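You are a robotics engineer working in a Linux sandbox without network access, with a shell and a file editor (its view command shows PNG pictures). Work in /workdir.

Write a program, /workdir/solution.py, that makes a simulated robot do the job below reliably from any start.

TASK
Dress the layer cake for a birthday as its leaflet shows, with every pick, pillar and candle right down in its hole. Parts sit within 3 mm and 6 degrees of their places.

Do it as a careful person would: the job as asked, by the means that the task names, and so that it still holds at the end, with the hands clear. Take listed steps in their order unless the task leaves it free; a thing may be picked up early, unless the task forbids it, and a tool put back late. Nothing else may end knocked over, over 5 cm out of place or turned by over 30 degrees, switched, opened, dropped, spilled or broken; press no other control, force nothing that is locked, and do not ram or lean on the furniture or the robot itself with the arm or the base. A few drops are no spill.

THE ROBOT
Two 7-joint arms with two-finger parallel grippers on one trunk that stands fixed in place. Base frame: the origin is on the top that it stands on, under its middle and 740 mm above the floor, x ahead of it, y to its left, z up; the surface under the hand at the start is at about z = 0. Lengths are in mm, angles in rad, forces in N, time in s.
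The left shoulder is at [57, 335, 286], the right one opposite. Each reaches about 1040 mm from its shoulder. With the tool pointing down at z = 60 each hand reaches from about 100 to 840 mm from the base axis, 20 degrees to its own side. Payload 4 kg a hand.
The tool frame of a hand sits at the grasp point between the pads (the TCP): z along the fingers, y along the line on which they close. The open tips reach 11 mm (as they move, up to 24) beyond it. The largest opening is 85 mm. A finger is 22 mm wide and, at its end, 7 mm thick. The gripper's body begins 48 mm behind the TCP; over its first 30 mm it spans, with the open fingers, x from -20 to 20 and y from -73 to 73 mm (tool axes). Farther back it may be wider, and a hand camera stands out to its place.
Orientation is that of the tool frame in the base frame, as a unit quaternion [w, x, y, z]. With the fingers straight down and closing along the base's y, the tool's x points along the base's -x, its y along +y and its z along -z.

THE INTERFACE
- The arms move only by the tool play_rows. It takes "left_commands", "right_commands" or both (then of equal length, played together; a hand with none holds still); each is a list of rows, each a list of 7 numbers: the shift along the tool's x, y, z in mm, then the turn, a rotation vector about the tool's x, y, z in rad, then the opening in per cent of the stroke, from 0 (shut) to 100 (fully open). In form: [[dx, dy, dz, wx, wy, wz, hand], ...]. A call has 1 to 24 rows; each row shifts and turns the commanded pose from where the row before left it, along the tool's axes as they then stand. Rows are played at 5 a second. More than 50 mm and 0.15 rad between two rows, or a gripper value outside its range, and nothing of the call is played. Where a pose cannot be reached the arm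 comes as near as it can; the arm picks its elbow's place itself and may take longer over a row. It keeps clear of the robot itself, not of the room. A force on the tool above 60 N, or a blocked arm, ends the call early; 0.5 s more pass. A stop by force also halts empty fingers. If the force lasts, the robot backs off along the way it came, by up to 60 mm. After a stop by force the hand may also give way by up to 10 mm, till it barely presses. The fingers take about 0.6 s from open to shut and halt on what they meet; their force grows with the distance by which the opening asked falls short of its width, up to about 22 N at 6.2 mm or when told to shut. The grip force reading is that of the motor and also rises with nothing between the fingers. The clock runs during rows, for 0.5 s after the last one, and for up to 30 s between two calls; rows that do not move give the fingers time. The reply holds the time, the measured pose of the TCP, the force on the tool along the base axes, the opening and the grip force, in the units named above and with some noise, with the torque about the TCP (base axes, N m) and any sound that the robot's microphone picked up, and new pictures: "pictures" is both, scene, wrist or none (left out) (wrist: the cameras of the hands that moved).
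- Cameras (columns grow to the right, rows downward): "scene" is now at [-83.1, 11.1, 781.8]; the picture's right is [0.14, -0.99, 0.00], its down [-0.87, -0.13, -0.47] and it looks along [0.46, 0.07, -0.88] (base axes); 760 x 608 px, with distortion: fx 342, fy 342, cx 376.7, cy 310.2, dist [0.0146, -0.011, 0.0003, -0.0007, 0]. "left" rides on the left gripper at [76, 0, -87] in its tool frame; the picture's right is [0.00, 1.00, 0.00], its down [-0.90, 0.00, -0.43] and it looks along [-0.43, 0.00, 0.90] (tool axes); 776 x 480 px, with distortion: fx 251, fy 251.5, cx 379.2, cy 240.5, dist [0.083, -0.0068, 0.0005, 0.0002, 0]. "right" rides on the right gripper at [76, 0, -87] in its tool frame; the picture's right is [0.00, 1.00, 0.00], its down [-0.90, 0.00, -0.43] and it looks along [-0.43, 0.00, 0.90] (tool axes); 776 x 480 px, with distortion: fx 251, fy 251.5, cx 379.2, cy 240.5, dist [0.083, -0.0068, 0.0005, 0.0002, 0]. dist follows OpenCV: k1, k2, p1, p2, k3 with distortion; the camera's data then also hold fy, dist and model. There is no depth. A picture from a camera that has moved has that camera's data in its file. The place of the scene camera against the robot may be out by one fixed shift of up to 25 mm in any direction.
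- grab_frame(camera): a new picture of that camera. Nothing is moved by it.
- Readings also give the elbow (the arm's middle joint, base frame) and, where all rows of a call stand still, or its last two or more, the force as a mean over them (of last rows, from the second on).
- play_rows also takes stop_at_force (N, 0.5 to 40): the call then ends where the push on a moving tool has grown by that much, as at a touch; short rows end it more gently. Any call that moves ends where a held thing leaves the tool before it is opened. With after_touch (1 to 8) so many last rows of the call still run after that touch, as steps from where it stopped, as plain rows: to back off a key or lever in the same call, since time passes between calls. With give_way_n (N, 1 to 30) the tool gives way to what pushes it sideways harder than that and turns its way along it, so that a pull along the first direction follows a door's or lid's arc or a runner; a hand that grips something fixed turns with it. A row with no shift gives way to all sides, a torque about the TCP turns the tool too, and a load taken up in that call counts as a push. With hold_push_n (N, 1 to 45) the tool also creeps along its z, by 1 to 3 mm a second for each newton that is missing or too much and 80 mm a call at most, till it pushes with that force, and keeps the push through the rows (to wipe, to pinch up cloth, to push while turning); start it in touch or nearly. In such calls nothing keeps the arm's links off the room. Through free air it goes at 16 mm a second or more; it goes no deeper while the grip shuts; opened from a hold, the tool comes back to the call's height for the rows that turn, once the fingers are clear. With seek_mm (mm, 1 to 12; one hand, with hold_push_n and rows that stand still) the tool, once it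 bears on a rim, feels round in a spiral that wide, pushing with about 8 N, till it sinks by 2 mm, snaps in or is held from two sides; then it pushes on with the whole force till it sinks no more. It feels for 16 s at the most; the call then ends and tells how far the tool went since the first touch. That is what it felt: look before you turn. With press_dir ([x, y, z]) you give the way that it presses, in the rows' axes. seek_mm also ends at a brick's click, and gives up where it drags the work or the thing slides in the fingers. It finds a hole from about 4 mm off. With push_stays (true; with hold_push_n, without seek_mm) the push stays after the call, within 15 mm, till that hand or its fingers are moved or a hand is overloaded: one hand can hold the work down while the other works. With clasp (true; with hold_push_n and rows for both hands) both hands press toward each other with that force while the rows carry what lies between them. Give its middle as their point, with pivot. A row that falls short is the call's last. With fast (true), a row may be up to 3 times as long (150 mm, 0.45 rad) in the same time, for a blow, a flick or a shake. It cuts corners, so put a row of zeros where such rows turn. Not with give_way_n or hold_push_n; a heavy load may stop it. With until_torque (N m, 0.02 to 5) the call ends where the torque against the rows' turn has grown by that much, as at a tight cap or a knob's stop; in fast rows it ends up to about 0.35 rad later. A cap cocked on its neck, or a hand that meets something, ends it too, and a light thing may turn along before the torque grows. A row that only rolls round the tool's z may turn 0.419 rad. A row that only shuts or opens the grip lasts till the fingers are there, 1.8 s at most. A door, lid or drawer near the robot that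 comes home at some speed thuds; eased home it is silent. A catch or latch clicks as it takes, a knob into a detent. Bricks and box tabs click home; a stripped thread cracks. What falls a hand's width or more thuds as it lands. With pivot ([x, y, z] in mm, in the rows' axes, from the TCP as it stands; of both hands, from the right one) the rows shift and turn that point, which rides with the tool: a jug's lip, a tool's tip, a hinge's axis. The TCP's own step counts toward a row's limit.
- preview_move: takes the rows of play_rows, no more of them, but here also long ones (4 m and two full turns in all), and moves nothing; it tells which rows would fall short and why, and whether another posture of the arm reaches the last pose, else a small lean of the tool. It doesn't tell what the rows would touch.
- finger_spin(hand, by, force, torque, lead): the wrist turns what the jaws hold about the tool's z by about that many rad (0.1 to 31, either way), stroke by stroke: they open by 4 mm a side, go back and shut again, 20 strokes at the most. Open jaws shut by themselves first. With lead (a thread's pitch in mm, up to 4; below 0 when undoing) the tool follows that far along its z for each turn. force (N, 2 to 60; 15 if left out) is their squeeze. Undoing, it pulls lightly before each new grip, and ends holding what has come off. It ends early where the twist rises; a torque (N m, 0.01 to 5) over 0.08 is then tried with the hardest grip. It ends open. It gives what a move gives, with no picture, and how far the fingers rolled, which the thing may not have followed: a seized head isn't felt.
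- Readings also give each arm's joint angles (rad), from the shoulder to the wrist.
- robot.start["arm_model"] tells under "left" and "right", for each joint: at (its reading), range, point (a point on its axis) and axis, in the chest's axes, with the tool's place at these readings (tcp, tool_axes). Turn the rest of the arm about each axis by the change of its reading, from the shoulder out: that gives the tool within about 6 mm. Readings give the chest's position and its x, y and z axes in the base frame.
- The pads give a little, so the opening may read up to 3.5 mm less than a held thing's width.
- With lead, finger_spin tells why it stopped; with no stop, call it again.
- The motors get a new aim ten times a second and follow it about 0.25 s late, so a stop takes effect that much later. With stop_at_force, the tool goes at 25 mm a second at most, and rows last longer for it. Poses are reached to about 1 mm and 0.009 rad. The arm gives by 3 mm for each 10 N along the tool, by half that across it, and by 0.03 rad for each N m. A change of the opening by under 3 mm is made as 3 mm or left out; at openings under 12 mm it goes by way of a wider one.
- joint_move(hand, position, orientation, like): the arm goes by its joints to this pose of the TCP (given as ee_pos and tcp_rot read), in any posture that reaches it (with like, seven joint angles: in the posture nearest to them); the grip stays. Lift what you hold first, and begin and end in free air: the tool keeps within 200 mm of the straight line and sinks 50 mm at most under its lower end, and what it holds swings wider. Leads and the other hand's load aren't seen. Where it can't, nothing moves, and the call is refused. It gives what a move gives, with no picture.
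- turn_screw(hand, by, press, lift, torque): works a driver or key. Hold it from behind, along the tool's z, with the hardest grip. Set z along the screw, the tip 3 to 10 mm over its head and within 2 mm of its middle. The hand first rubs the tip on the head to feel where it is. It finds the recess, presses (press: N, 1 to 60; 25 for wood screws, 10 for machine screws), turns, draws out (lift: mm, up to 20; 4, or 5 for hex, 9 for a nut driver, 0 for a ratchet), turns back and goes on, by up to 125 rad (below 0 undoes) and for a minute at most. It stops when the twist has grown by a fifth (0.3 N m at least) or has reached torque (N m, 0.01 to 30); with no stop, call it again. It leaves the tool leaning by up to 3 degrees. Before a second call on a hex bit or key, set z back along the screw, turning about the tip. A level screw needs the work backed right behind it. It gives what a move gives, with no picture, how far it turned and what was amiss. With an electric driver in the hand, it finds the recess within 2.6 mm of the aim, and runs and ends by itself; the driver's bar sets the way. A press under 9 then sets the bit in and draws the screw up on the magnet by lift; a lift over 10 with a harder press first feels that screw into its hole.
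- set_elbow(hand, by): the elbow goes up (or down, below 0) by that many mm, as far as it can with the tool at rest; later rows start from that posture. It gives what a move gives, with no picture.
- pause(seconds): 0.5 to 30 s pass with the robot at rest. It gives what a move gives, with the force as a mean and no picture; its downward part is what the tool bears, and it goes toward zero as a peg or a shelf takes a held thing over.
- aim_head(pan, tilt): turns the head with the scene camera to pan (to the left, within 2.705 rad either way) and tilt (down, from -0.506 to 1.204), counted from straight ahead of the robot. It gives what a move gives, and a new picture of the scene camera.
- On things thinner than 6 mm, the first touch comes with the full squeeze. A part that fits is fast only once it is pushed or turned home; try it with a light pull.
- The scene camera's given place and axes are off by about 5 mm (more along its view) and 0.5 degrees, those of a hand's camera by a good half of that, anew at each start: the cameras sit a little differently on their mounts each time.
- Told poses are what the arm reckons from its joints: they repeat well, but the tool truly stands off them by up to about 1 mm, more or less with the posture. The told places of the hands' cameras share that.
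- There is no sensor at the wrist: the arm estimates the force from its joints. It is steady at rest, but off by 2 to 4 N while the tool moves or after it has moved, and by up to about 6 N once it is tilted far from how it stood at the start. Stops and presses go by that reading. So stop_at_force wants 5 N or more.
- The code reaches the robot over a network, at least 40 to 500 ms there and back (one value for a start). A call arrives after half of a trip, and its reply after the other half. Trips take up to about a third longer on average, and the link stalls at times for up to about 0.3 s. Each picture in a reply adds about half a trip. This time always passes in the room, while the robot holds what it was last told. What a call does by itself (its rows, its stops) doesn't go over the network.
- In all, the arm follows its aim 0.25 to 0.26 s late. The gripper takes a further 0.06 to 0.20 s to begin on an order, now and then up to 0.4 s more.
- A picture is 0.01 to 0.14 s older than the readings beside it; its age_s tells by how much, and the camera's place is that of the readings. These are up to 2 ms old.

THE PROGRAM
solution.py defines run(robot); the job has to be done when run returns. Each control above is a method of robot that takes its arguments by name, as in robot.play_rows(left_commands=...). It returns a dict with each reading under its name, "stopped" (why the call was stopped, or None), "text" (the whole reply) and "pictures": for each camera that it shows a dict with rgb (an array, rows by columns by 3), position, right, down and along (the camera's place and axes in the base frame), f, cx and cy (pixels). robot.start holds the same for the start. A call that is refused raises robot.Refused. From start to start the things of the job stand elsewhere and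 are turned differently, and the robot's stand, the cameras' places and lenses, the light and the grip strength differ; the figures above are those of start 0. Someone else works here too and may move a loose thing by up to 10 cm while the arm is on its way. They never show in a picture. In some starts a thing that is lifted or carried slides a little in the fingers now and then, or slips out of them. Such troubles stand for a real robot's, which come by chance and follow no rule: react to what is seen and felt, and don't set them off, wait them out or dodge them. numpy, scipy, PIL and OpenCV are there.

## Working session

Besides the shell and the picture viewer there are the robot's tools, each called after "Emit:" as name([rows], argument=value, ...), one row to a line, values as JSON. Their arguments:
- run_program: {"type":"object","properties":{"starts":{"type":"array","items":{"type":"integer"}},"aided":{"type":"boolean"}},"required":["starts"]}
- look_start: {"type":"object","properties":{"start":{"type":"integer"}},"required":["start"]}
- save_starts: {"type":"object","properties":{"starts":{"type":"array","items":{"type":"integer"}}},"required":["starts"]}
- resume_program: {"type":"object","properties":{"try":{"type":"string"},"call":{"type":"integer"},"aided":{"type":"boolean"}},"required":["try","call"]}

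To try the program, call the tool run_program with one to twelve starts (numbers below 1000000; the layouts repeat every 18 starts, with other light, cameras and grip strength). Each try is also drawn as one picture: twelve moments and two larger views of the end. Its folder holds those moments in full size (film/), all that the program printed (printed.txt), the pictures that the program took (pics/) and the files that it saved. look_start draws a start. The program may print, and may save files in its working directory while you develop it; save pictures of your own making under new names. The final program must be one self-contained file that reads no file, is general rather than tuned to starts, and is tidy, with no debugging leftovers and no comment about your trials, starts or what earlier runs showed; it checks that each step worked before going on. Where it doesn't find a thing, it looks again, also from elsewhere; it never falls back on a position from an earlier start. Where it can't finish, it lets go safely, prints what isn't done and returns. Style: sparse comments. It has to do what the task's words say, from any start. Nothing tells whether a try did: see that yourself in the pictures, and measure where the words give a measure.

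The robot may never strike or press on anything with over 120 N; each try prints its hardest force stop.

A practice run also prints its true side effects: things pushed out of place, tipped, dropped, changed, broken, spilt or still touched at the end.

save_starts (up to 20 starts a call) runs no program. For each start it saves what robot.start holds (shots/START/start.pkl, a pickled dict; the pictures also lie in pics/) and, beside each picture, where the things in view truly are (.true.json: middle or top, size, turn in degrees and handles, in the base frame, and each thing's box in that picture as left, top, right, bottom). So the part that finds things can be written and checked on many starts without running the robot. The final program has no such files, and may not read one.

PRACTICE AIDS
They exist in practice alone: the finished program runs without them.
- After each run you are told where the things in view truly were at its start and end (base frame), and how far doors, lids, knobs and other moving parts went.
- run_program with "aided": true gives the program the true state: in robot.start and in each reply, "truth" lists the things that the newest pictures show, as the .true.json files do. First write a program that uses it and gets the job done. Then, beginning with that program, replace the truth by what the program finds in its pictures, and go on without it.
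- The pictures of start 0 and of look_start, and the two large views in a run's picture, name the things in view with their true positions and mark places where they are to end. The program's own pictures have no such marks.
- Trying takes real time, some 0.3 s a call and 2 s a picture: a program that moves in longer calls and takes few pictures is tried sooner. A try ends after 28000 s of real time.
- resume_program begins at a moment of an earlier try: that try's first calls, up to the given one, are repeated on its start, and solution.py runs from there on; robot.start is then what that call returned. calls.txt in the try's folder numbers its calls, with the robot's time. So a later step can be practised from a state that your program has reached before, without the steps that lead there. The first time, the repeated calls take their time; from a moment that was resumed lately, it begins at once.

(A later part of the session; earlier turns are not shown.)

```bash
cd /workdir && wc -l src/*.py && cat src/a_math.py src/c_things.py src/d_view.py
```

```text
   112 src/a_math.py
   135 src/b_kin.py
   172 src/c_things.py
   435 src/d_view.py
   265 src/e_arm.py
   179 src/f_plan.py
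   354 src/g_survey.py
   369 src/h_job.py
  2021 total
"""Dresses the layer cake: bees, pillars, plate, hexagon cakes, hive, holders, candles.

Lengths are in mm and angles in rad. A pose is a 4 x 4 matrix in the base frame.
"""
import collections
import contextlib
import functools
import itertools

import cv2
import numpy as np
from scipy import ndimage
from scipy.optimize import least_squares
from scipy.spatial.transform import Rotation

X, Y, Z = np.eye(3)
inv = np.linalg.inv
rad = np.radians


class Trouble(Exception):
    """A step did not work; it may be tried again."""


class NoWay(Trouble):
    """A move was not begun, since no safe way was found."""


# ---------------------------------------------------------------- geometry

def norm(v):
    return np.sqrt(np.einsum("...i,...i", v, v))


def unit(v):
    return v / np.maximum(norm(v), 1e-9)[..., None]


def stack(*columns):
    return np.stack(np.broadcast_arrays(*columns), -1).astype(float)


def combos(*axes):
    return [a.ravel() for a in np.meshgrid(*axes, indexing="ij")]


def shift(v):
    v = np.asarray(v, float)
    pose = np.zeros(v.shape[:-1] + (4, 4)) + np.eye(4)
    pose[..., :3, 3] = v
    return pose


def turn(axis, angle):
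    i, j = {"x": (1, 2), "y": (2, 0), "z": (0, 1)}[axis]
    pose = np.zeros(np.shape(angle) + (4, 4)) + np.eye(4)
    pose[..., i, i] = pose[..., j, j] = np.cos(angle)
    pose[..., j, i] = np.sin(angle)
    pose[..., i, j] = -pose[..., j, i]
    return pose


def frame(origin, z, x):
    origin, z, x = np.broadcast_arrays(origin, unit(np.asarray(z, float)), x)
    x = unit(x - z * np.sum(x * z, -1, keepdims=True))
    pose = shift(origin)
    pose[..., :3, :3] = np.stack([x, np.cross(z, x), z], -1)
    return pose


def upright(x, y, z, yaw):
    return shift(stack(x, y, z)) @ turn("z", yaw)


def heading(angle):
    return stack(np.cos(angle), np.sin(angle), 0)


def yaw_of(pose):
    return np.arctan2(pose[..., 1, 0], pose[..., 0, 0])


def wrap(angle, period=2 * np.pi):
    return (angle + period / 2) % period - period / 2


def apply(pose, points):
    return points @ np.swapaxes(pose[..., :3, :3], -1, -2) + pose[..., None, :3, 3]


def twist(step):
    """The pose of a shift and a rotation vector."""
    pose = shift(step[..., :3])
    pose[..., :3, :3] = Rotation.from_rotvec(step[..., 3:]).as_matrix()
    return pose


def untwist(pose):
    return np.concatenate([pose[..., :3, 3], Rotation.from_matrix(pose[..., :3, :3]).as_rotvec()], -1)


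def line(start, end, step=40.0):
    """Poses on the straight way from start to end, without start."""
    change = untwist(inv(start) @ end)
    count = int(max(norm(change[:3]) / step, norm(change[3:]) / min(0.13, step / 150))) + 1
    return start @ twist(change * np.arange(1, count + 1)[:, None] / count)


def polyline(poses, step=40.0):
    return np.concatenate([line(a, b, step) for a, b in zip(poses, poses[1:])])


# ---------------------------------------------------------------- the things

class Solid:
    """A box, or a cylinder about its z, that the hands must keep clear of."""

    def __init__(self, pose, half, is_round=False):
        self.pose, self.half, self.is_round = pose, np.array(half, float), is_round
        rim = (lathe((-half[2], half[0]), (half[2], half[0])) if is_round
               else grid(*[np.linspace(-size, size, int(np.clip(size / 25, 2, 9))) for size in half]))
        self.skin = apply(pose, rim)

    def distance(self, points, pose):
        pose = pose @ self.pose
        x, y, z = np.abs(pose[:3, :3].T @ (points - pose[:3, 3]).T)
        if self.is_round:
            x, y = np.sqrt(x * x + y * y), -1e3
        x, y, z = x - self.half[0], y - self.half[1], z - self.half[2]
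        outside = np.sqrt(np.maximum(x, 0) ** 2 + np.maximum(y, 0) ** 2 + np.maximum(z, 0) ** 2)
        return outside + np.minimum(np.maximum(np.maximum(x, y), z), 0)


def block(low, high, pose=np.eye(4)):
    return Solid(pose @ shift(np.add(low, high) / 2), np.subtract(high, low) / 2)


def rod(low, high, radius, pose=np.eye(4)):
    return Solid(pose @ shift(Z * (low + high) / 2), (radius, radius, (high - low) / 2), True)


def ring(z, radius, sides=24, centre=(0, 0, 0), phase=0.0):
    return heading(phase + np.arange(sides) * 2 * np.pi / sides) * radius + Z * z + centre


def lathe(*profile, sides=24):
    return np.vstack([ring(z, radius, sides) for z, radius in profile])


def corners(low, high):
    return stack(*combos(*zip(low, high)))


def grid(xs, ys, zs):
    return stack(*combos(xs, ys, zs))


class Kind:
    """A sort of thing, in its own frame.

    hulls are the convex pieces of its outline and marks are flat, anticlockwise outlines on it, each
    with its colour; dots are points with the colour that shows there and the weight of that."""

    def __init__(self, name, solids, hulls=(), marks=(), dots=(), symmetry=0):
        self.name, self.solids, self.hulls, self.marks, self.dots = name, solids, hulls, marks, dots
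        self.symmetry = symmetry
        points = np.vstack([solid.skin for solid in solids])
        self.bounds = block(points.min(0), points.max(0))
        self.centre, self.radius = self.bounds.pose[:3, 3], norm(self.bounds.half)
        skin = np.vstack([points for points, _ in hulls]) if hulls else points
        skin = skin[np.unique(np.round(skin / 6), axis=0, return_index=True)[1]]
        self.balls = np.c_[skin, np.ones(len(skin))]


def rack(x, y, z):
    edge = np.vstack([grid((-1, 1), np.linspace(-1, 1, 7), 0), grid(np.linspace(-1, 1, 7), (-1, 1), 0)])
    return Kind("rack", [block((-x, -y, 0), (x, y, z))], [(corners((-x, -y, 0), (x, y, z)), "tan")],
                dots=[(edge * [x - 5, y - 5, 0] + Z * level, "tan", 0.5) for level in (5, z)]
                + [(edge * [x + 12, y + 12, 0] + Z * z, "tan", -0.5)], symmetry=2)


CAKE_TOP, PLATE_TOP, HEX_TOP = 78.0, 13.5, 36.0
BEE_HOLES = ring(CAKE_TOP, 92, 6, phase=np.pi / 6)
PILLAR_HOLES = ring(CAKE_TOP, 46, 3)
CELLS = ring(PLATE_TOP, 42, 3)
CREAM = [(4.1, 7.7), (13.9, 18.9), (23.2, 28.1)]
BEE_BODY = shift(39 * Z) @ turn("y", np.pi / 2)
FACE = turn("y", rad(33.6))

CAKE = Kind("cake", [rod(0, CAKE_TOP, 110), rod(0, 4, 125)], [(lathe((4, 110), (CAKE_TOP, 110), sides=72), "tan")],
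            [(ring(0, 6.4, centre=c), "white") for c in BEE_HOLES]
            + [(ring(0, 10.4, centre=c), "white") for c in PILLAR_HOLES],
            [(lathe((CAKE_TOP, 20), (CAKE_TOP, 70), (CAKE_TOP, 104), (15, 104)), "tan", 1),
             (ring(CAKE_TOP, 122), "tan", -0.4), (np.vstack([PILLAR_HOLES, BEE_HOLES]), "tan", -0.4)], symmetry=3)
CAKE_SHAPE = Kind("cake", CAKE.solids, CAKE.hulls)
BEE = Kind("bee", [rod(0, 26, 2), rod(26, 32, 4.5), rod(-14, 14, 8, BEE_BODY), block((-5, -8, 45), (5, 8, 50))],
           [(lathe((0, 0.8), (4.5, 2), (26, 2)), "white"), (lathe((26, 4.5), (32, 4.5)), "white"),
            (apply(BEE_BODY, lathe((-14, 4), (-10.7, 6.3), (-5, 7.8), (0, 8), (5, 7.8), (10.7, 6.3), (14, 4))), "bee"),
            (lathe((46, 7.5), (50, 7.5), sides=12), None)],
           dots=[(apply(BEE_BODY, lathe((-9, 4), (0, 5), (9, 4), sides=4)), "bee", 1),
                 (grid(0, 0, np.arange(3, 30, 2.5)), "white", 1)], symmetry=2)
HOLDER = Kind("holder", [rod(0, 18, 2), rod(18, 33, 8.3)],
              [(lathe((0, 0.8), (4, 2), (18, 2)), "white"), (lathe((18, 6.5), (21, 7.5), (30, 7.5)), "white"),
               (lathe((30, 7.5), (33, 9)), "white")], [(ring(33, 4.4), "dark")],
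              [(lathe((20.5, 5), (26, 5), (31, 6), sides=6), "white", 1.2), (grid(0, 0, np.arange(3, 18, 2)), "white", 0.8),
               (grid(0, 0, (-10, -6, 42, 46)), "white", -0.8)])
PILLAR = Kind("pillar", [rod(0, 35, 6), rod(35, 41, 11), rod(41, 81, 8), rod(81, 86, 11)],
              [(lathe((0, 3), (7, 6), (35, 6)), "white"), (lathe((35, 11), (39.5, 11), (42, 8)), "white"),
               (lathe((42, 8), (79, 8)), "white"), (lathe((79, 8), (83, 11), (86, 11)), "white")],
              [(ring(86, 4.7), "dark")],
              [(lathe((4, 1), (14, 3), (25, 3), (37.5, 8), (50, 5.5), (62, 5.5), (74, 5.5), (84, 8), sides=6), "white", 2)])
CANDLE = Kind("candle", [rod(0, 59, 4)], [(lathe((0, 3.5), (1, 4), (48, 4), (54, 1.5)), "blue")],
              dots=[(lathe(*[(z, 2) for z in range(2, 51, 6)], sides=3), "blue", 2)])
HIVE = Kind("hive", [rod(0, 35, 16)],
            [(lathe((0, 16), (10, 16.1), (17.5, 15.3), (24.5, 13), (30, 9.5), (33.6, 5), (35, 1)), "orange")],
            dots=[(lathe((3, 14), (17, 13.5), (29, 8), sides=8), "orange", 2)])
HEXAGON = Kind("hexagon cake", [block((-14.5, -25, 0), (14.5, 25, HEX_TOP), turn("z", a)) for a in rad([0, 60, 120])],
               [(lathe((0, 28.87), (HEX_TOP, 28.87), sides=6), "tan")],
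               [(ring(HEX_TOP, 2.6), "dark")] + [(apply(side, grid(25, (-14, 14), layer)[[0, 2, 3, 1]]), "white")
                                                 for side in turn("z", rad(np.arange(30, 360, 60))) for layer in CREAM],
               [(lathe((4, 25), (HEX_TOP, 25), sides=6), "tan", 1), (ring(HEX_TOP, 32, 6, phase=np.pi / 6), "tan", -0.5)],
               symmetry=6)
PLATE = Kind("plate", [rod(0, 18, 77), rod(18, 73, 6)],
             [(lathe((9.5, 77), (PLATE_TOP, 77), sides=60), "orange"), (lathe((PLATE_TOP, 6), (73, 6)), None)],
             [(ring(2.2, 31.2, 6, c), "line") for c in CELLS],
             [(lathe((PLATE_TOP, 72), (PLATE_TOP, 40)), "orange", 1), (ring(PLATE_TOP, 86), "orange", -0.5),
              (np.vstack([ring(2.2, 27, 6, c, np.pi / 6) for c in CELLS]), "line", 1)], symmetry=3)
BIG_RACK, SMALL_RACK = rack(70, 75, 42), rack(40, 70, 28)
WALL = block((225, -3000, 0), (1000, 3000, 2000))
WORK_PLACE = np.array([810, 1140, 0])
NEXT_PLACE = Kind("next work place", [block((0, 1230, 0), (900, 3000, 280))])
LEAFLET = Kind("leaflet", [block((0, -215, 0), (200, 215, 300), FACE), WALL],
               [(apply(FACE, corners((0, -210, 0), (0, 210, 297))), "paper")],
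               dots=[(apply(FACE, grid(0, (-195, -160, -30, 0, 30, 160, 195), (14, 50, 90))), "paper", 1),
                     (grid(-16, np.linspace(-200, 200, 9), 0), "table", 0.6),
                     (apply(FACE, grid(0, (-228, 228), (14, 50, 90))), "table", 0.6)], symmetry=1)
TRUNK = Kind("trunk", [rod(0, 45, 50), block((-92, -30, 40), (77, 30, 122)),
                       block((-32, -18, 0), (32, 18, 550), shift((-17, 0, 115)) @ turn("y", rad(-15)))]
             + [rod(*size, shift((60, 330 * side, 0))) for side in (-1, 1) for size in ((0, 240, 54), (240, 335, 72))])
HEAD = Kind("head", [block((-240, -110, 630), (-20, 110, 870))])


class Thing:
    """level is the height of what a loose thing rests on, and merit tells how sure its pose is."""

    def __init__(self, kind, pose):
        self.kind, self.pose = kind, pose
        self.placed, self.failures = False, 0
        self.level, self.merit = None, 0
        self.views, self.riders = [], []

    @property
    def centre(self):
        return self.pose[:3, :3] @ self.kind.centre + self.pose[:3, 3]

    def move_to(self, pose):
        """Takes the things that are mounted on it along."""
        for rider in self.riders:
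            rider.move_to(pose @ inv(self.pose) @ rider.pose)
        self.pose = pose


def distance(points, things, radii=0.0, far=60.0):
    """How far balls are from the nearest of the things, up to far."""
    flat = points.reshape(-1, 3)
    radii = np.broadcast_to(radii, points.shape[:-1]).ravel()
    gaps, squares = np.full(len(flat), far), np.einsum("ij,ij->i", flat, flat)
    for thing in things:
        centre = thing.centre
        near = np.flatnonzero(squares - flat @ (2 * centre) + centre @ centre < (thing.kind.radius + far + radii) ** 2)
        if len(near):
            gap = np.min([solid.distance(flat[near], thing.pose) for solid in thing.kind.solids], 0)
            gaps[near] = np.minimum(gaps[near], gap - radii[near])
    return gaps.reshape(points.shape[:-1])


def room(balls, things, far=60.0):
    return distance(balls[..., :3], things, balls[..., 3], far).min(-1)


def height(balls):
    return (balls[..., 2] - balls[..., 3]).min(-1)


# ---------------------------------------------------------------- pictures

def ramp(value, low, high):
    return np.clip((value - low) / (high - low), 0, 1)


def chroma(rgb):
    logs = np.log(rgb + 12)
    return logs[..., 0] - logs[..., 1], logs[..., 1] - logs[..., 2]


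def lookup(image, pixels):
    flat = pixels.reshape(-1, 2).astype(np.float32)
    padded = np.resize(flat, (len(flat) // 1000 + 1, 1000, 2))
    values = cv2.remap(image, padded, None, cv2.INTER_LINEAR, borderMode=cv2.BORDER_REPLICATE)
    return values.reshape((-1,) + image.shape[2:])[:len(flat)].reshape(pixels.shape[:-1] + image.shape[2:])


class Camera:
    """What has been learnt about a camera: how it sits on its mount, and its colour cast."""

    def __init__(self, name):
        self.name, self.mount, self.gain = name, np.eye(4), None
        self.doubt = 15.0 if name == "scene" else 3.0


class View:
    def __init__(self, camera, picture, arms):
        self.camera, self.raw = camera, picture["rgb"]
        self.told = frame(np.array(picture["position"], float), picture["along"], np.array(picture["right"], float))
        self.focal = np.array([picture["f"], picture.get("fy", picture["f"])])
        self.middle = np.array([picture["cx"], picture["cy"]])
        self.lens = np.array(picture.get("dist", np.zeros(5)), float)
        self.size = np.array(self.raw.shape[1::-1])
        self.tools = {arm.name: arm.pose for arm in arms}
        self.robot = np.vstack([np.vstack([place_balls(arm.pose, hand_balls(round(arm.width))),
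                                           limb_balls(arm.q, arm.side)]) for arm in arms])
        self.robot = self.robot[norm(self.robot[:, :3] - self.eye) > self.robot[:, 3] + 6]
        if camera.gain is None:
            camera.gain = self.grey_balance()

    @property
    def pose(self):
        return self.told @ self.camera.mount

    @property
    def eye(self):
        return self.pose[:3, 3]

    def local(self, points):
        pose = self.pose
        return (points - pose[:3, 3]) @ pose[:3, :3]

    def project(self, points):
        return self.pixels(self.local(points))

    def pixels(self, local):
        depth = np.maximum(local[..., 2], 1.0)
        x, y = local[..., 0] / depth, local[..., 1] / depth
        k1, k2, p1, p2, k3 = self.lens
        square = np.minimum(x * x + y * y, 6)
        radial = 1 + square * (k1 + square * (k2 + square * k3))
        return stack(x * radial + 2 * p1 * x * y + p2 * (square + 2 * x * x),
                     y * radial + 2 * p2 * x * y + p1 * (square + 2 * y * y)) * self.focal + self.middle

    def scale(self, points):
        """Pixels to the mm."""
        return self.focal[0] / norm(points - self.eye)

    def frames(self, pixels):
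        return (np.abs(pixels - self.size / 2) < self.size / 2 - 5).all(-1)
< truncated lines 366-451 >
...thing's outline: own frame, normals in the picture, colours."""
    eye = apply(inv(pose), view.eye[None])[0]
    marks = [(points, colour) for points, colour in kind.marks if unit(eye - points[0]) @ facing(*points[:3]) > 0.35]
    rims = []
    for points, colour in [*kind.hulls, *marks]:
        local = view.local(apply(pose, points))
        if local[:, 2].min() < 15:
            return np.zeros((0, 3)), np.zeros((0, 2)), np.zeros(0, int)
        flat = local[:, :2] / local[:, 2:] * view.focal
        order = cv2.convexHull(flat.astype(np.float32), returnPoints=False)[:, 0]
        order = np.append(order, order[0])
        along = np.diff(flat[order], axis=0)
        rims.append((points[order], flat[order], unit(along[:, ::-1] * [1, -1]), np.cumsum(np.r_[0, norm(along)]), colour))
    found = []
    for index, (points, flat, _, length, colour) in enumerate(rims):
        count = int(np.clip(length[-1] / 2.5, 8, 110))
        at = np.interp((np.arange(count) + 0.5) * length[-1] / count, length, np.arange(len(length)))
        side, part = at.astype(int), (at % 1)[:, None]
        here = flat[side] + part * (flat[side + 1] - flat[side])
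        keep = np.full(count, colour is not None)
        for other, (_, rim, normals, _, tint) in enumerate(rims[:len(kind.hulls)]):
            if other != index and (index < len(kind.hulls) or tint is None):
                keep &= (here @ normals.T - (rim[:-1] * normals).sum(1)).max(1) > 0.7
        step = (points[side + 1] - points[side])[keep]
        found.append((points[side][keep] + part[keep] * step, unit(step),
                      np.full(keep.sum(), RIM_COLOURS.index(colour or "white"))))
    points, steps, colours = map(np.concatenate, zip(*found))
    seen = view.shows(apply(pose, points), things)
    points, steps = points[seen], steps[seen]
    along = view.project(apply(pose, points + 0.2 * steps)) - view.project(apply(pose, points))
    return points, unit(along[:, ::-1] * [1, -1]), colours[seen]


def find_edges(view, pixels, normals, colours, span):
    """How far along its normal each point's edge lies, in pixels, and how clear it is, from 0 to 1."""
    offsets = np.arange(-span - 2, span + 2.1, 0.5)
    profile = lookup(view.rgb, pixels[:, None] + normals[:, None] * offsets[:, None])
    own = (profile * np.array(list(CONTRAST.values()))[colours, None]).sum(-1)
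    response = np.maximum(own[:, 2:-4] - own[:, 4:-2], 0.3 * norm(profile[:, 2:-4] - profile[:, 4:-2]))
    lines = colours == RIM_COLOURS.index("line")
    response[lines] = (own[:, 3:-3] - (own[:, :-6] + own[:, 6:]) / 2)[lines].clip(0)
    offsets, rows = offsets[3:-3], np.arange(len(pixels))
    before, here, after = response[:, :-2], response[:, 1:-1], response[:, 2:]
    peaks = np.where((here >= before) & (here > after), here, 0)
    best = (np.sqrt(peaks) * np.exp(-(offsets[1:-1] / span) ** 2)).argmax(1)
    before, here, after = before[rows, best], here[rows, best], after[rows, best]
    offset = offsets[best + 1] + 0.25 * ((after - before) / np.maximum(2 * here - before - after, 1e-3)).clip(-1, 1)
    strength = (peaks[rows, best] / (0.035 * (profile.mean((1, 2)) + 25))) ** 2
    return offset, strength / (1 + strength)


def fit(kind, pose, views, things, doubt, carrier=None, exact=1, spans=(5, 4, 3, 2, 1.2, 0.8)):
    """Moves a pose till the outline lies on the edges in the views.

    doubt holds how far each of the pose's shifts and turns may be off. With a carrier, the pose is
    that in this hand. The first views, as many as exact says, count as true; the others may slip.
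    Returns the pose, the share of the outline that is matched, and how many points that rests on."""
    middle = shift(kind.centre)
    prior = pose @ middle
    carriers = [view.tools[carrier.name] if carrier else np.eye(4) for view in views]
    slips = np.zeros((len(views), 3))
    slip_doubt = np.repeat([0.1 if i < exact else view.camera.doubt for i, view in enumerate(views)], 3)
    stiffness = np.diag(1 / np.concatenate([doubt, slip_doubt]) ** 2)
    axes = np.kron(np.eye(2), pose[:3, :3])
    stiffness[:6, :6] = axes.T @ stiffness[:6, :6] @ axes
    matched = count = 0
    for span in spans:
        square = stiffness.copy()
        force = -stiffness @ np.concatenate([untwist(inv(prior) @ pose @ middle), slips.ravel()])
        matched = count = 0
        for i, view in enumerate(views):
            world = shift(slips[i]) @ carriers[i] @ pose
            points, normals, colours = outline(kind, world, view, things)
            if len(points) < 6:
                continue
            places = apply(world, points)
            pixels = view.project(places)
            scale = view.scale(places.mean(0))
            reach = max(span * scale, 1.5)
            offset, clear = find_edges(view, pixels, normals, colours, reach)
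            slope = np.einsum("knp,np->nk", view.project(places + 0.1 * np.eye(3)[:, None]) - pixels, normals) / 0.1
            own = slope @ world[:3, :3]
            jacobian = np.zeros((len(points), len(square)))
            jacobian[:, :3], jacobian[:, 3:6] = own, np.cross(points - kind.centre, own)
            jacobian[:, 6 + 3 * i:9 + 3 * i] = slope
            weight = clear / (1 + (offset / (0.4 * reach)) ** 2) / (0.5 + 0.3 * reach) ** 2
            square += jacobian.T @ (jacobian * weight[:, None])
            force += jacobian.T @ (weight * offset)
            matched += (clear * np.exp(-(offset / (0.7 + 0.35 * scale)) ** 2)).sum()
            count += len(points)
        step = np.linalg.solve(square, force)
        pose = pose @ middle @ twist(step[:6]) @ inv(middle)
        slips += step[6:].reshape(-1, 3)
    return pose, matched / max(count, 1), count


def standing(doubt, turning=0.3):
    return np.array([doubt, doubt, 0.05, 0.001, 0.001, turning])


def loose(doubt, turning):
    return np.array([doubt] * 3 + [turning] * 3)


def agreement(kind, pose, view, things):
    """How well the colours in a view speak for a pose, from -1 to 1, and the share that it shows."""
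    vote = shown = 0
    for points, colour, weight in kind.dots:
        points = apply(pose, points)
        seen = view.shows(points, things)
        vote += weight * (seen * (2 * lookup(view.colour(colour), view.project(points)) - 1)).mean()
        shown += abs(weight) * seen.mean()
    return vote / (shown + 0.05), shown / sum(abs(weight) for _, _, weight in kind.dots)


class Evidence:
    """What some views tell about the places that the known things leave free."""

    def __init__(self, views, things):
        self.views, self.free = views, [view.cover(things) for view in views]

    def sharpness(self, points):
        """For each view, the pixels to the mm with which it shows each point."""
        sharp = []
        for view, free in zip(self.views, self.free):
            local = view.local(points)
            steep = ramp(unit(view.eye - points)[..., 2], 0.3, 0.75)
            sharp.append(lookup(free, view.pixels(local)) * view.scale(points) * steep * (local[..., 2] > 20))
        return np.array(sharp)

    def vote(self, dots, poses, most=99):
        """How well the colours speak for each of the poses."""
        middles = poses[:, :3, 3]
        weights = self.sharpness(np.vstack([apply(poses[::len(poses) // 20 + 1], d[0]).reshape(-1, 3) for d in dots])).mean(1)
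        total, trust = np.zeros(len(middles)), 1e-6
        for i in np.argsort(-weights)[:most]:
            view = self.views[i]
            for points, colour, weight in dots:
                signed = (2 * view.colour(colour) - 1) * self.free[i]
                total += weights[i] * weight * lookup(signed, view.project(apply(poses, points))).mean(1)
            trust += weights[i]
        return total / trust / sum(abs(d[2]) for d in dots)

    def share(self, colour, level, floor):
        """A map of how much of a colour shows at some height over a floor."""
        points = floor.points * [1, 1, 0] + level * Z
        weights = self.sharpness(points) ** 2
        total = sum(w * lookup(view.colour(colour), view.project(points)) for w, view in zip(weights, self.views))
        return floor.picture(total / (weights.sum(0) + 0.02))

    def spots(self, colour, radius, level, floor):
        """The middles and strengths of the patches of a colour, best first."""
        share = cv2.GaussianBlur(self.share(colour, level, floor), (0, 0), 0.6 * radius / floor.step)
        peaks = (share == ndimage.maximum_filter(share, int(2 * radius / floor.step) + 1))[floor.inside]
        share = share[floor.inside]
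        peaks = np.flatnonzero(peaks & (share > 0.13))
        return [(floor.points[i] * [1, 1, 0] + level * Z, share[i]) for i in peaks[np.argsort(-share[peaks])]]


class Floor:
    """A grid over a level surface on which things may lie."""
    step = 3.0

    def __init__(self, level, holds):
        cells = stack(*np.meshgrid(np.arange(-260, 760, self.step), np.arange(-720, 720, self.step)), level)
        self.level, self.inside = level, holds(cells)
        self.points = cells[self.inside]

    def picture(self, values):
        image = np.zeros(self.inside.shape, np.float32)
        image[self.inside] = values
        return image


# For each kind: the colour, radius and own place of the patch by which it is spotted, how far off that may be,
# and the ways in which it can rest, the usual ones first: tilt, roll and the height of the patch.
SPOTTING = {
    PLATE: ("orange", 70, PLATE_TOP, 21, [(0, 0, PLATE_TOP)]),
    BIG_RACK: ("tan", 65, 42, 36, [(0, 0, 42)]),
    SMALL_RACK: ("tan", 42, 28, 36, [(0, 0, 28)]),
    HEXAGON: ("tan", 24, HEX_TOP, 12, [(0, 0, HEX_TOP)]),
    HIVE: ("orange", 14, 18, 6, [(0, 0, 18), (95, 0, 15.3)]),
    BEE: ("bee", 9, 39, 6, [(90, 90, 8), (79, 90, 8.5), (135, 90, 8), (180, 0, 8), (70, 0, 14.3), (90, 0, 14)]),
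    PILLAR: ("white", 10, 55, 30, [(91.4, 0, 10.6)]),
    HOLDER: ("white", 7, 25, 6, [(90, 0, 7.6), (180, 0, 8)]),
    CANDLE: ("blue", 6, 25, 18, [(90, 0, 4)]),
}


def resting_poses(kind, level):
    """The ways a thing can rest on a surface, with its spotted patch above the origin, and the number of each way."""
    _, _, spot, _, rests = SPOTTING[kind]
    poses = []
    for tilt, roll, up in rests:
        period = 360 if tilt % 180 else 360 / (kind.symmetry or 360)
        lying = shift((level + up) * Z) @ turn("y", rad(tilt)) @ turn("z", rad(roll)) @ shift(-spot * Z)
        poses.append(turn("z", rad(np.arange(0, period, min(15, 350 / kind.radius)))) @ lying)
    return np.concatenate(poses), np.repeat(np.arange(len(poses)), [len(turns) for turns in poses])


def identify(kind, place, level, evidence, things, guesses=()):
    """The merit and the best pose of a kind of thing at a spotted patch."""
    def judge(pose, doubt, rarity):
        pose, match, count = fit(kind, pose, views, things, doubt)
        return (match + evidence.vote(kind.dots, pose[None], 3)[0]) / 2 * count / (count + 15) - rarity, pose

    _, radius, spot, window, rests = SPOTTING[kind]
    sharp = evidence.sharpness(place * [1, 1, 0] + ring(level + min(radius, spot), radius, 8)).mean(1)
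    views = [evidence.views[i] for i in np.argsort(-sharp)[:4] if sharp[i] > 0.4 * sharp.max()]
    steps = np.linspace(-window, window, min(2 * window // 3 + 1, 13))
    poses, ways = resting_poses(kind, level)
    poses = (shift(grid(steps, steps, 0) + place * [1, 1, 0])[:, None] @ poses).reshape(-1, 4, 4)
    ways = np.resize(ways, len(poses))
    votes = evidence.vote(kind.dots, poses, 3) - 0.02 * ways
    found = [(0, None)] + [judge(pose, standing(4), 0.02) for pose in guesses]
    for _ in range(2 + len(rests)):
        best = votes.argmax()
        if votes[best] > 0.05:
            found.append(judge(poses[best], standing(4), 0.008 * ways[best]))
        votes[(ways == ways[best]) & (norm(poses[:, :3, 2] - poses[best, :3, 2]) < 0.5)] = -1
    found.sort(key=lambda pair: -pair[0])
    if kind in (BEE, HOLDER, PILLAR, CANDLE) and found[0][0] < 0.6:
        found += [judge(pose, np.array([4, 4, 2, 0.3, 0.3, 0.3]), 0.08) for _, pose in found[:3] if pose is not None]
    return max(found, key=lambda pair: pair[0])


def find_ring(view, centre, radius):
    """The pixel at the middle of the white ring round a hole near centre, or None."""
    steps = np.arange(-66, 67) / 3
    across = stack(*np.meshgrid(steps, steps), 0)
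    patch = lookup(view.rgb, view.project(centre + across)) @ np.float32([-0.3, 0, 1])
    trim = 66 - int(3 * radius + 6)
    far = norm(across[trim:-trim, trim:-trim])
    match = cv2.matchTemplate(patch, ((far < radius) & (far > radius - 3.3)).astype(np.float32), cv2.TM_CCOEFF_NORMED)
    _, quality, _, corner = cv2.minMaxLoc(match)
    centre = centre + np.append(np.subtract(corner, trim) / 3, 0)
    spokes = ring(0, 1, 48)
    for span in (2.5, 1.5):
        radii = radius + np.linspace(-span, span, 31)
        blue = lookup(view.rgb, view.project(centre + spokes[:, None] * radii[:, None]))[..., 2]
        fall = np.maximum(-np.gradient(blue, axis=1), 0) ** 3 + 1e-9
        edge = fall @ radii / fall.sum(1)
        circle = least_squares(lambda c: spokes[:, :2] @ c[:2] + c[2] - edge, [0, 0, radius], loss="soft_l1", f_scale=0.1)
        centre, radius = centre + np.append(circle.x[:2], 0), circle.x[2]
    return view.project(centre) if quality > 0.5 and np.abs(circle.fun).mean() < 0.25 else None


def rings_in(view, cake, things):
    """Pairs of a hole's place on the cake and the pixel where it shows."""
    pairs = []
    for holes, radius in ((PILLAR_HOLES, 10.4), (BEE_HOLES, 6.4)):
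        for hole, centre in zip(holes, apply(cake, holes)):
            if unit(view.eye - centre)[2] > 0.55 and view.shows(centre + ring(0, radius + 3, 8), things).all():
                pixel = find_ring(view, centre, radius)
                if pixel is not None:
                    pairs.append((hole, pixel))
    return pairs


def calibrate(camera, views, cake, things, doubt):
    """Finds how a camera sits, and with it the cake; doubt is that of both. Returns the cake's pose."""
    for _ in range(2):
        sights = [(view, *map(np.array, zip(*pairs))) for view in views if (pairs := rings_in(view, cake, things))]
        if sum(len(holes) for _, holes, _ in sights) < 3 * len(views):
            raise Trouble(f"the {camera.name} camera does not show the cake's holes")

        def misfit(change):
            camera.mount = twist(change[:6])
            errors = [(view.project(apply(cake @ twist(change[6:]), holes)) - pixels).ravel() / 0.3
                      for view, holes, pixels in sights]
            return np.concatenate(errors + [change / doubt])

        change = least_squares(misfit, np.zeros(12), x_scale=doubt, loss="soft_l1").x
        if np.percentile(np.abs(misfit(change)[:-12]), 85) > 5:
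            raise Trouble(f"the pictures of the {camera.name} camera don't agree")
        cake = cake @ twist(change[6:])
    return cake
```

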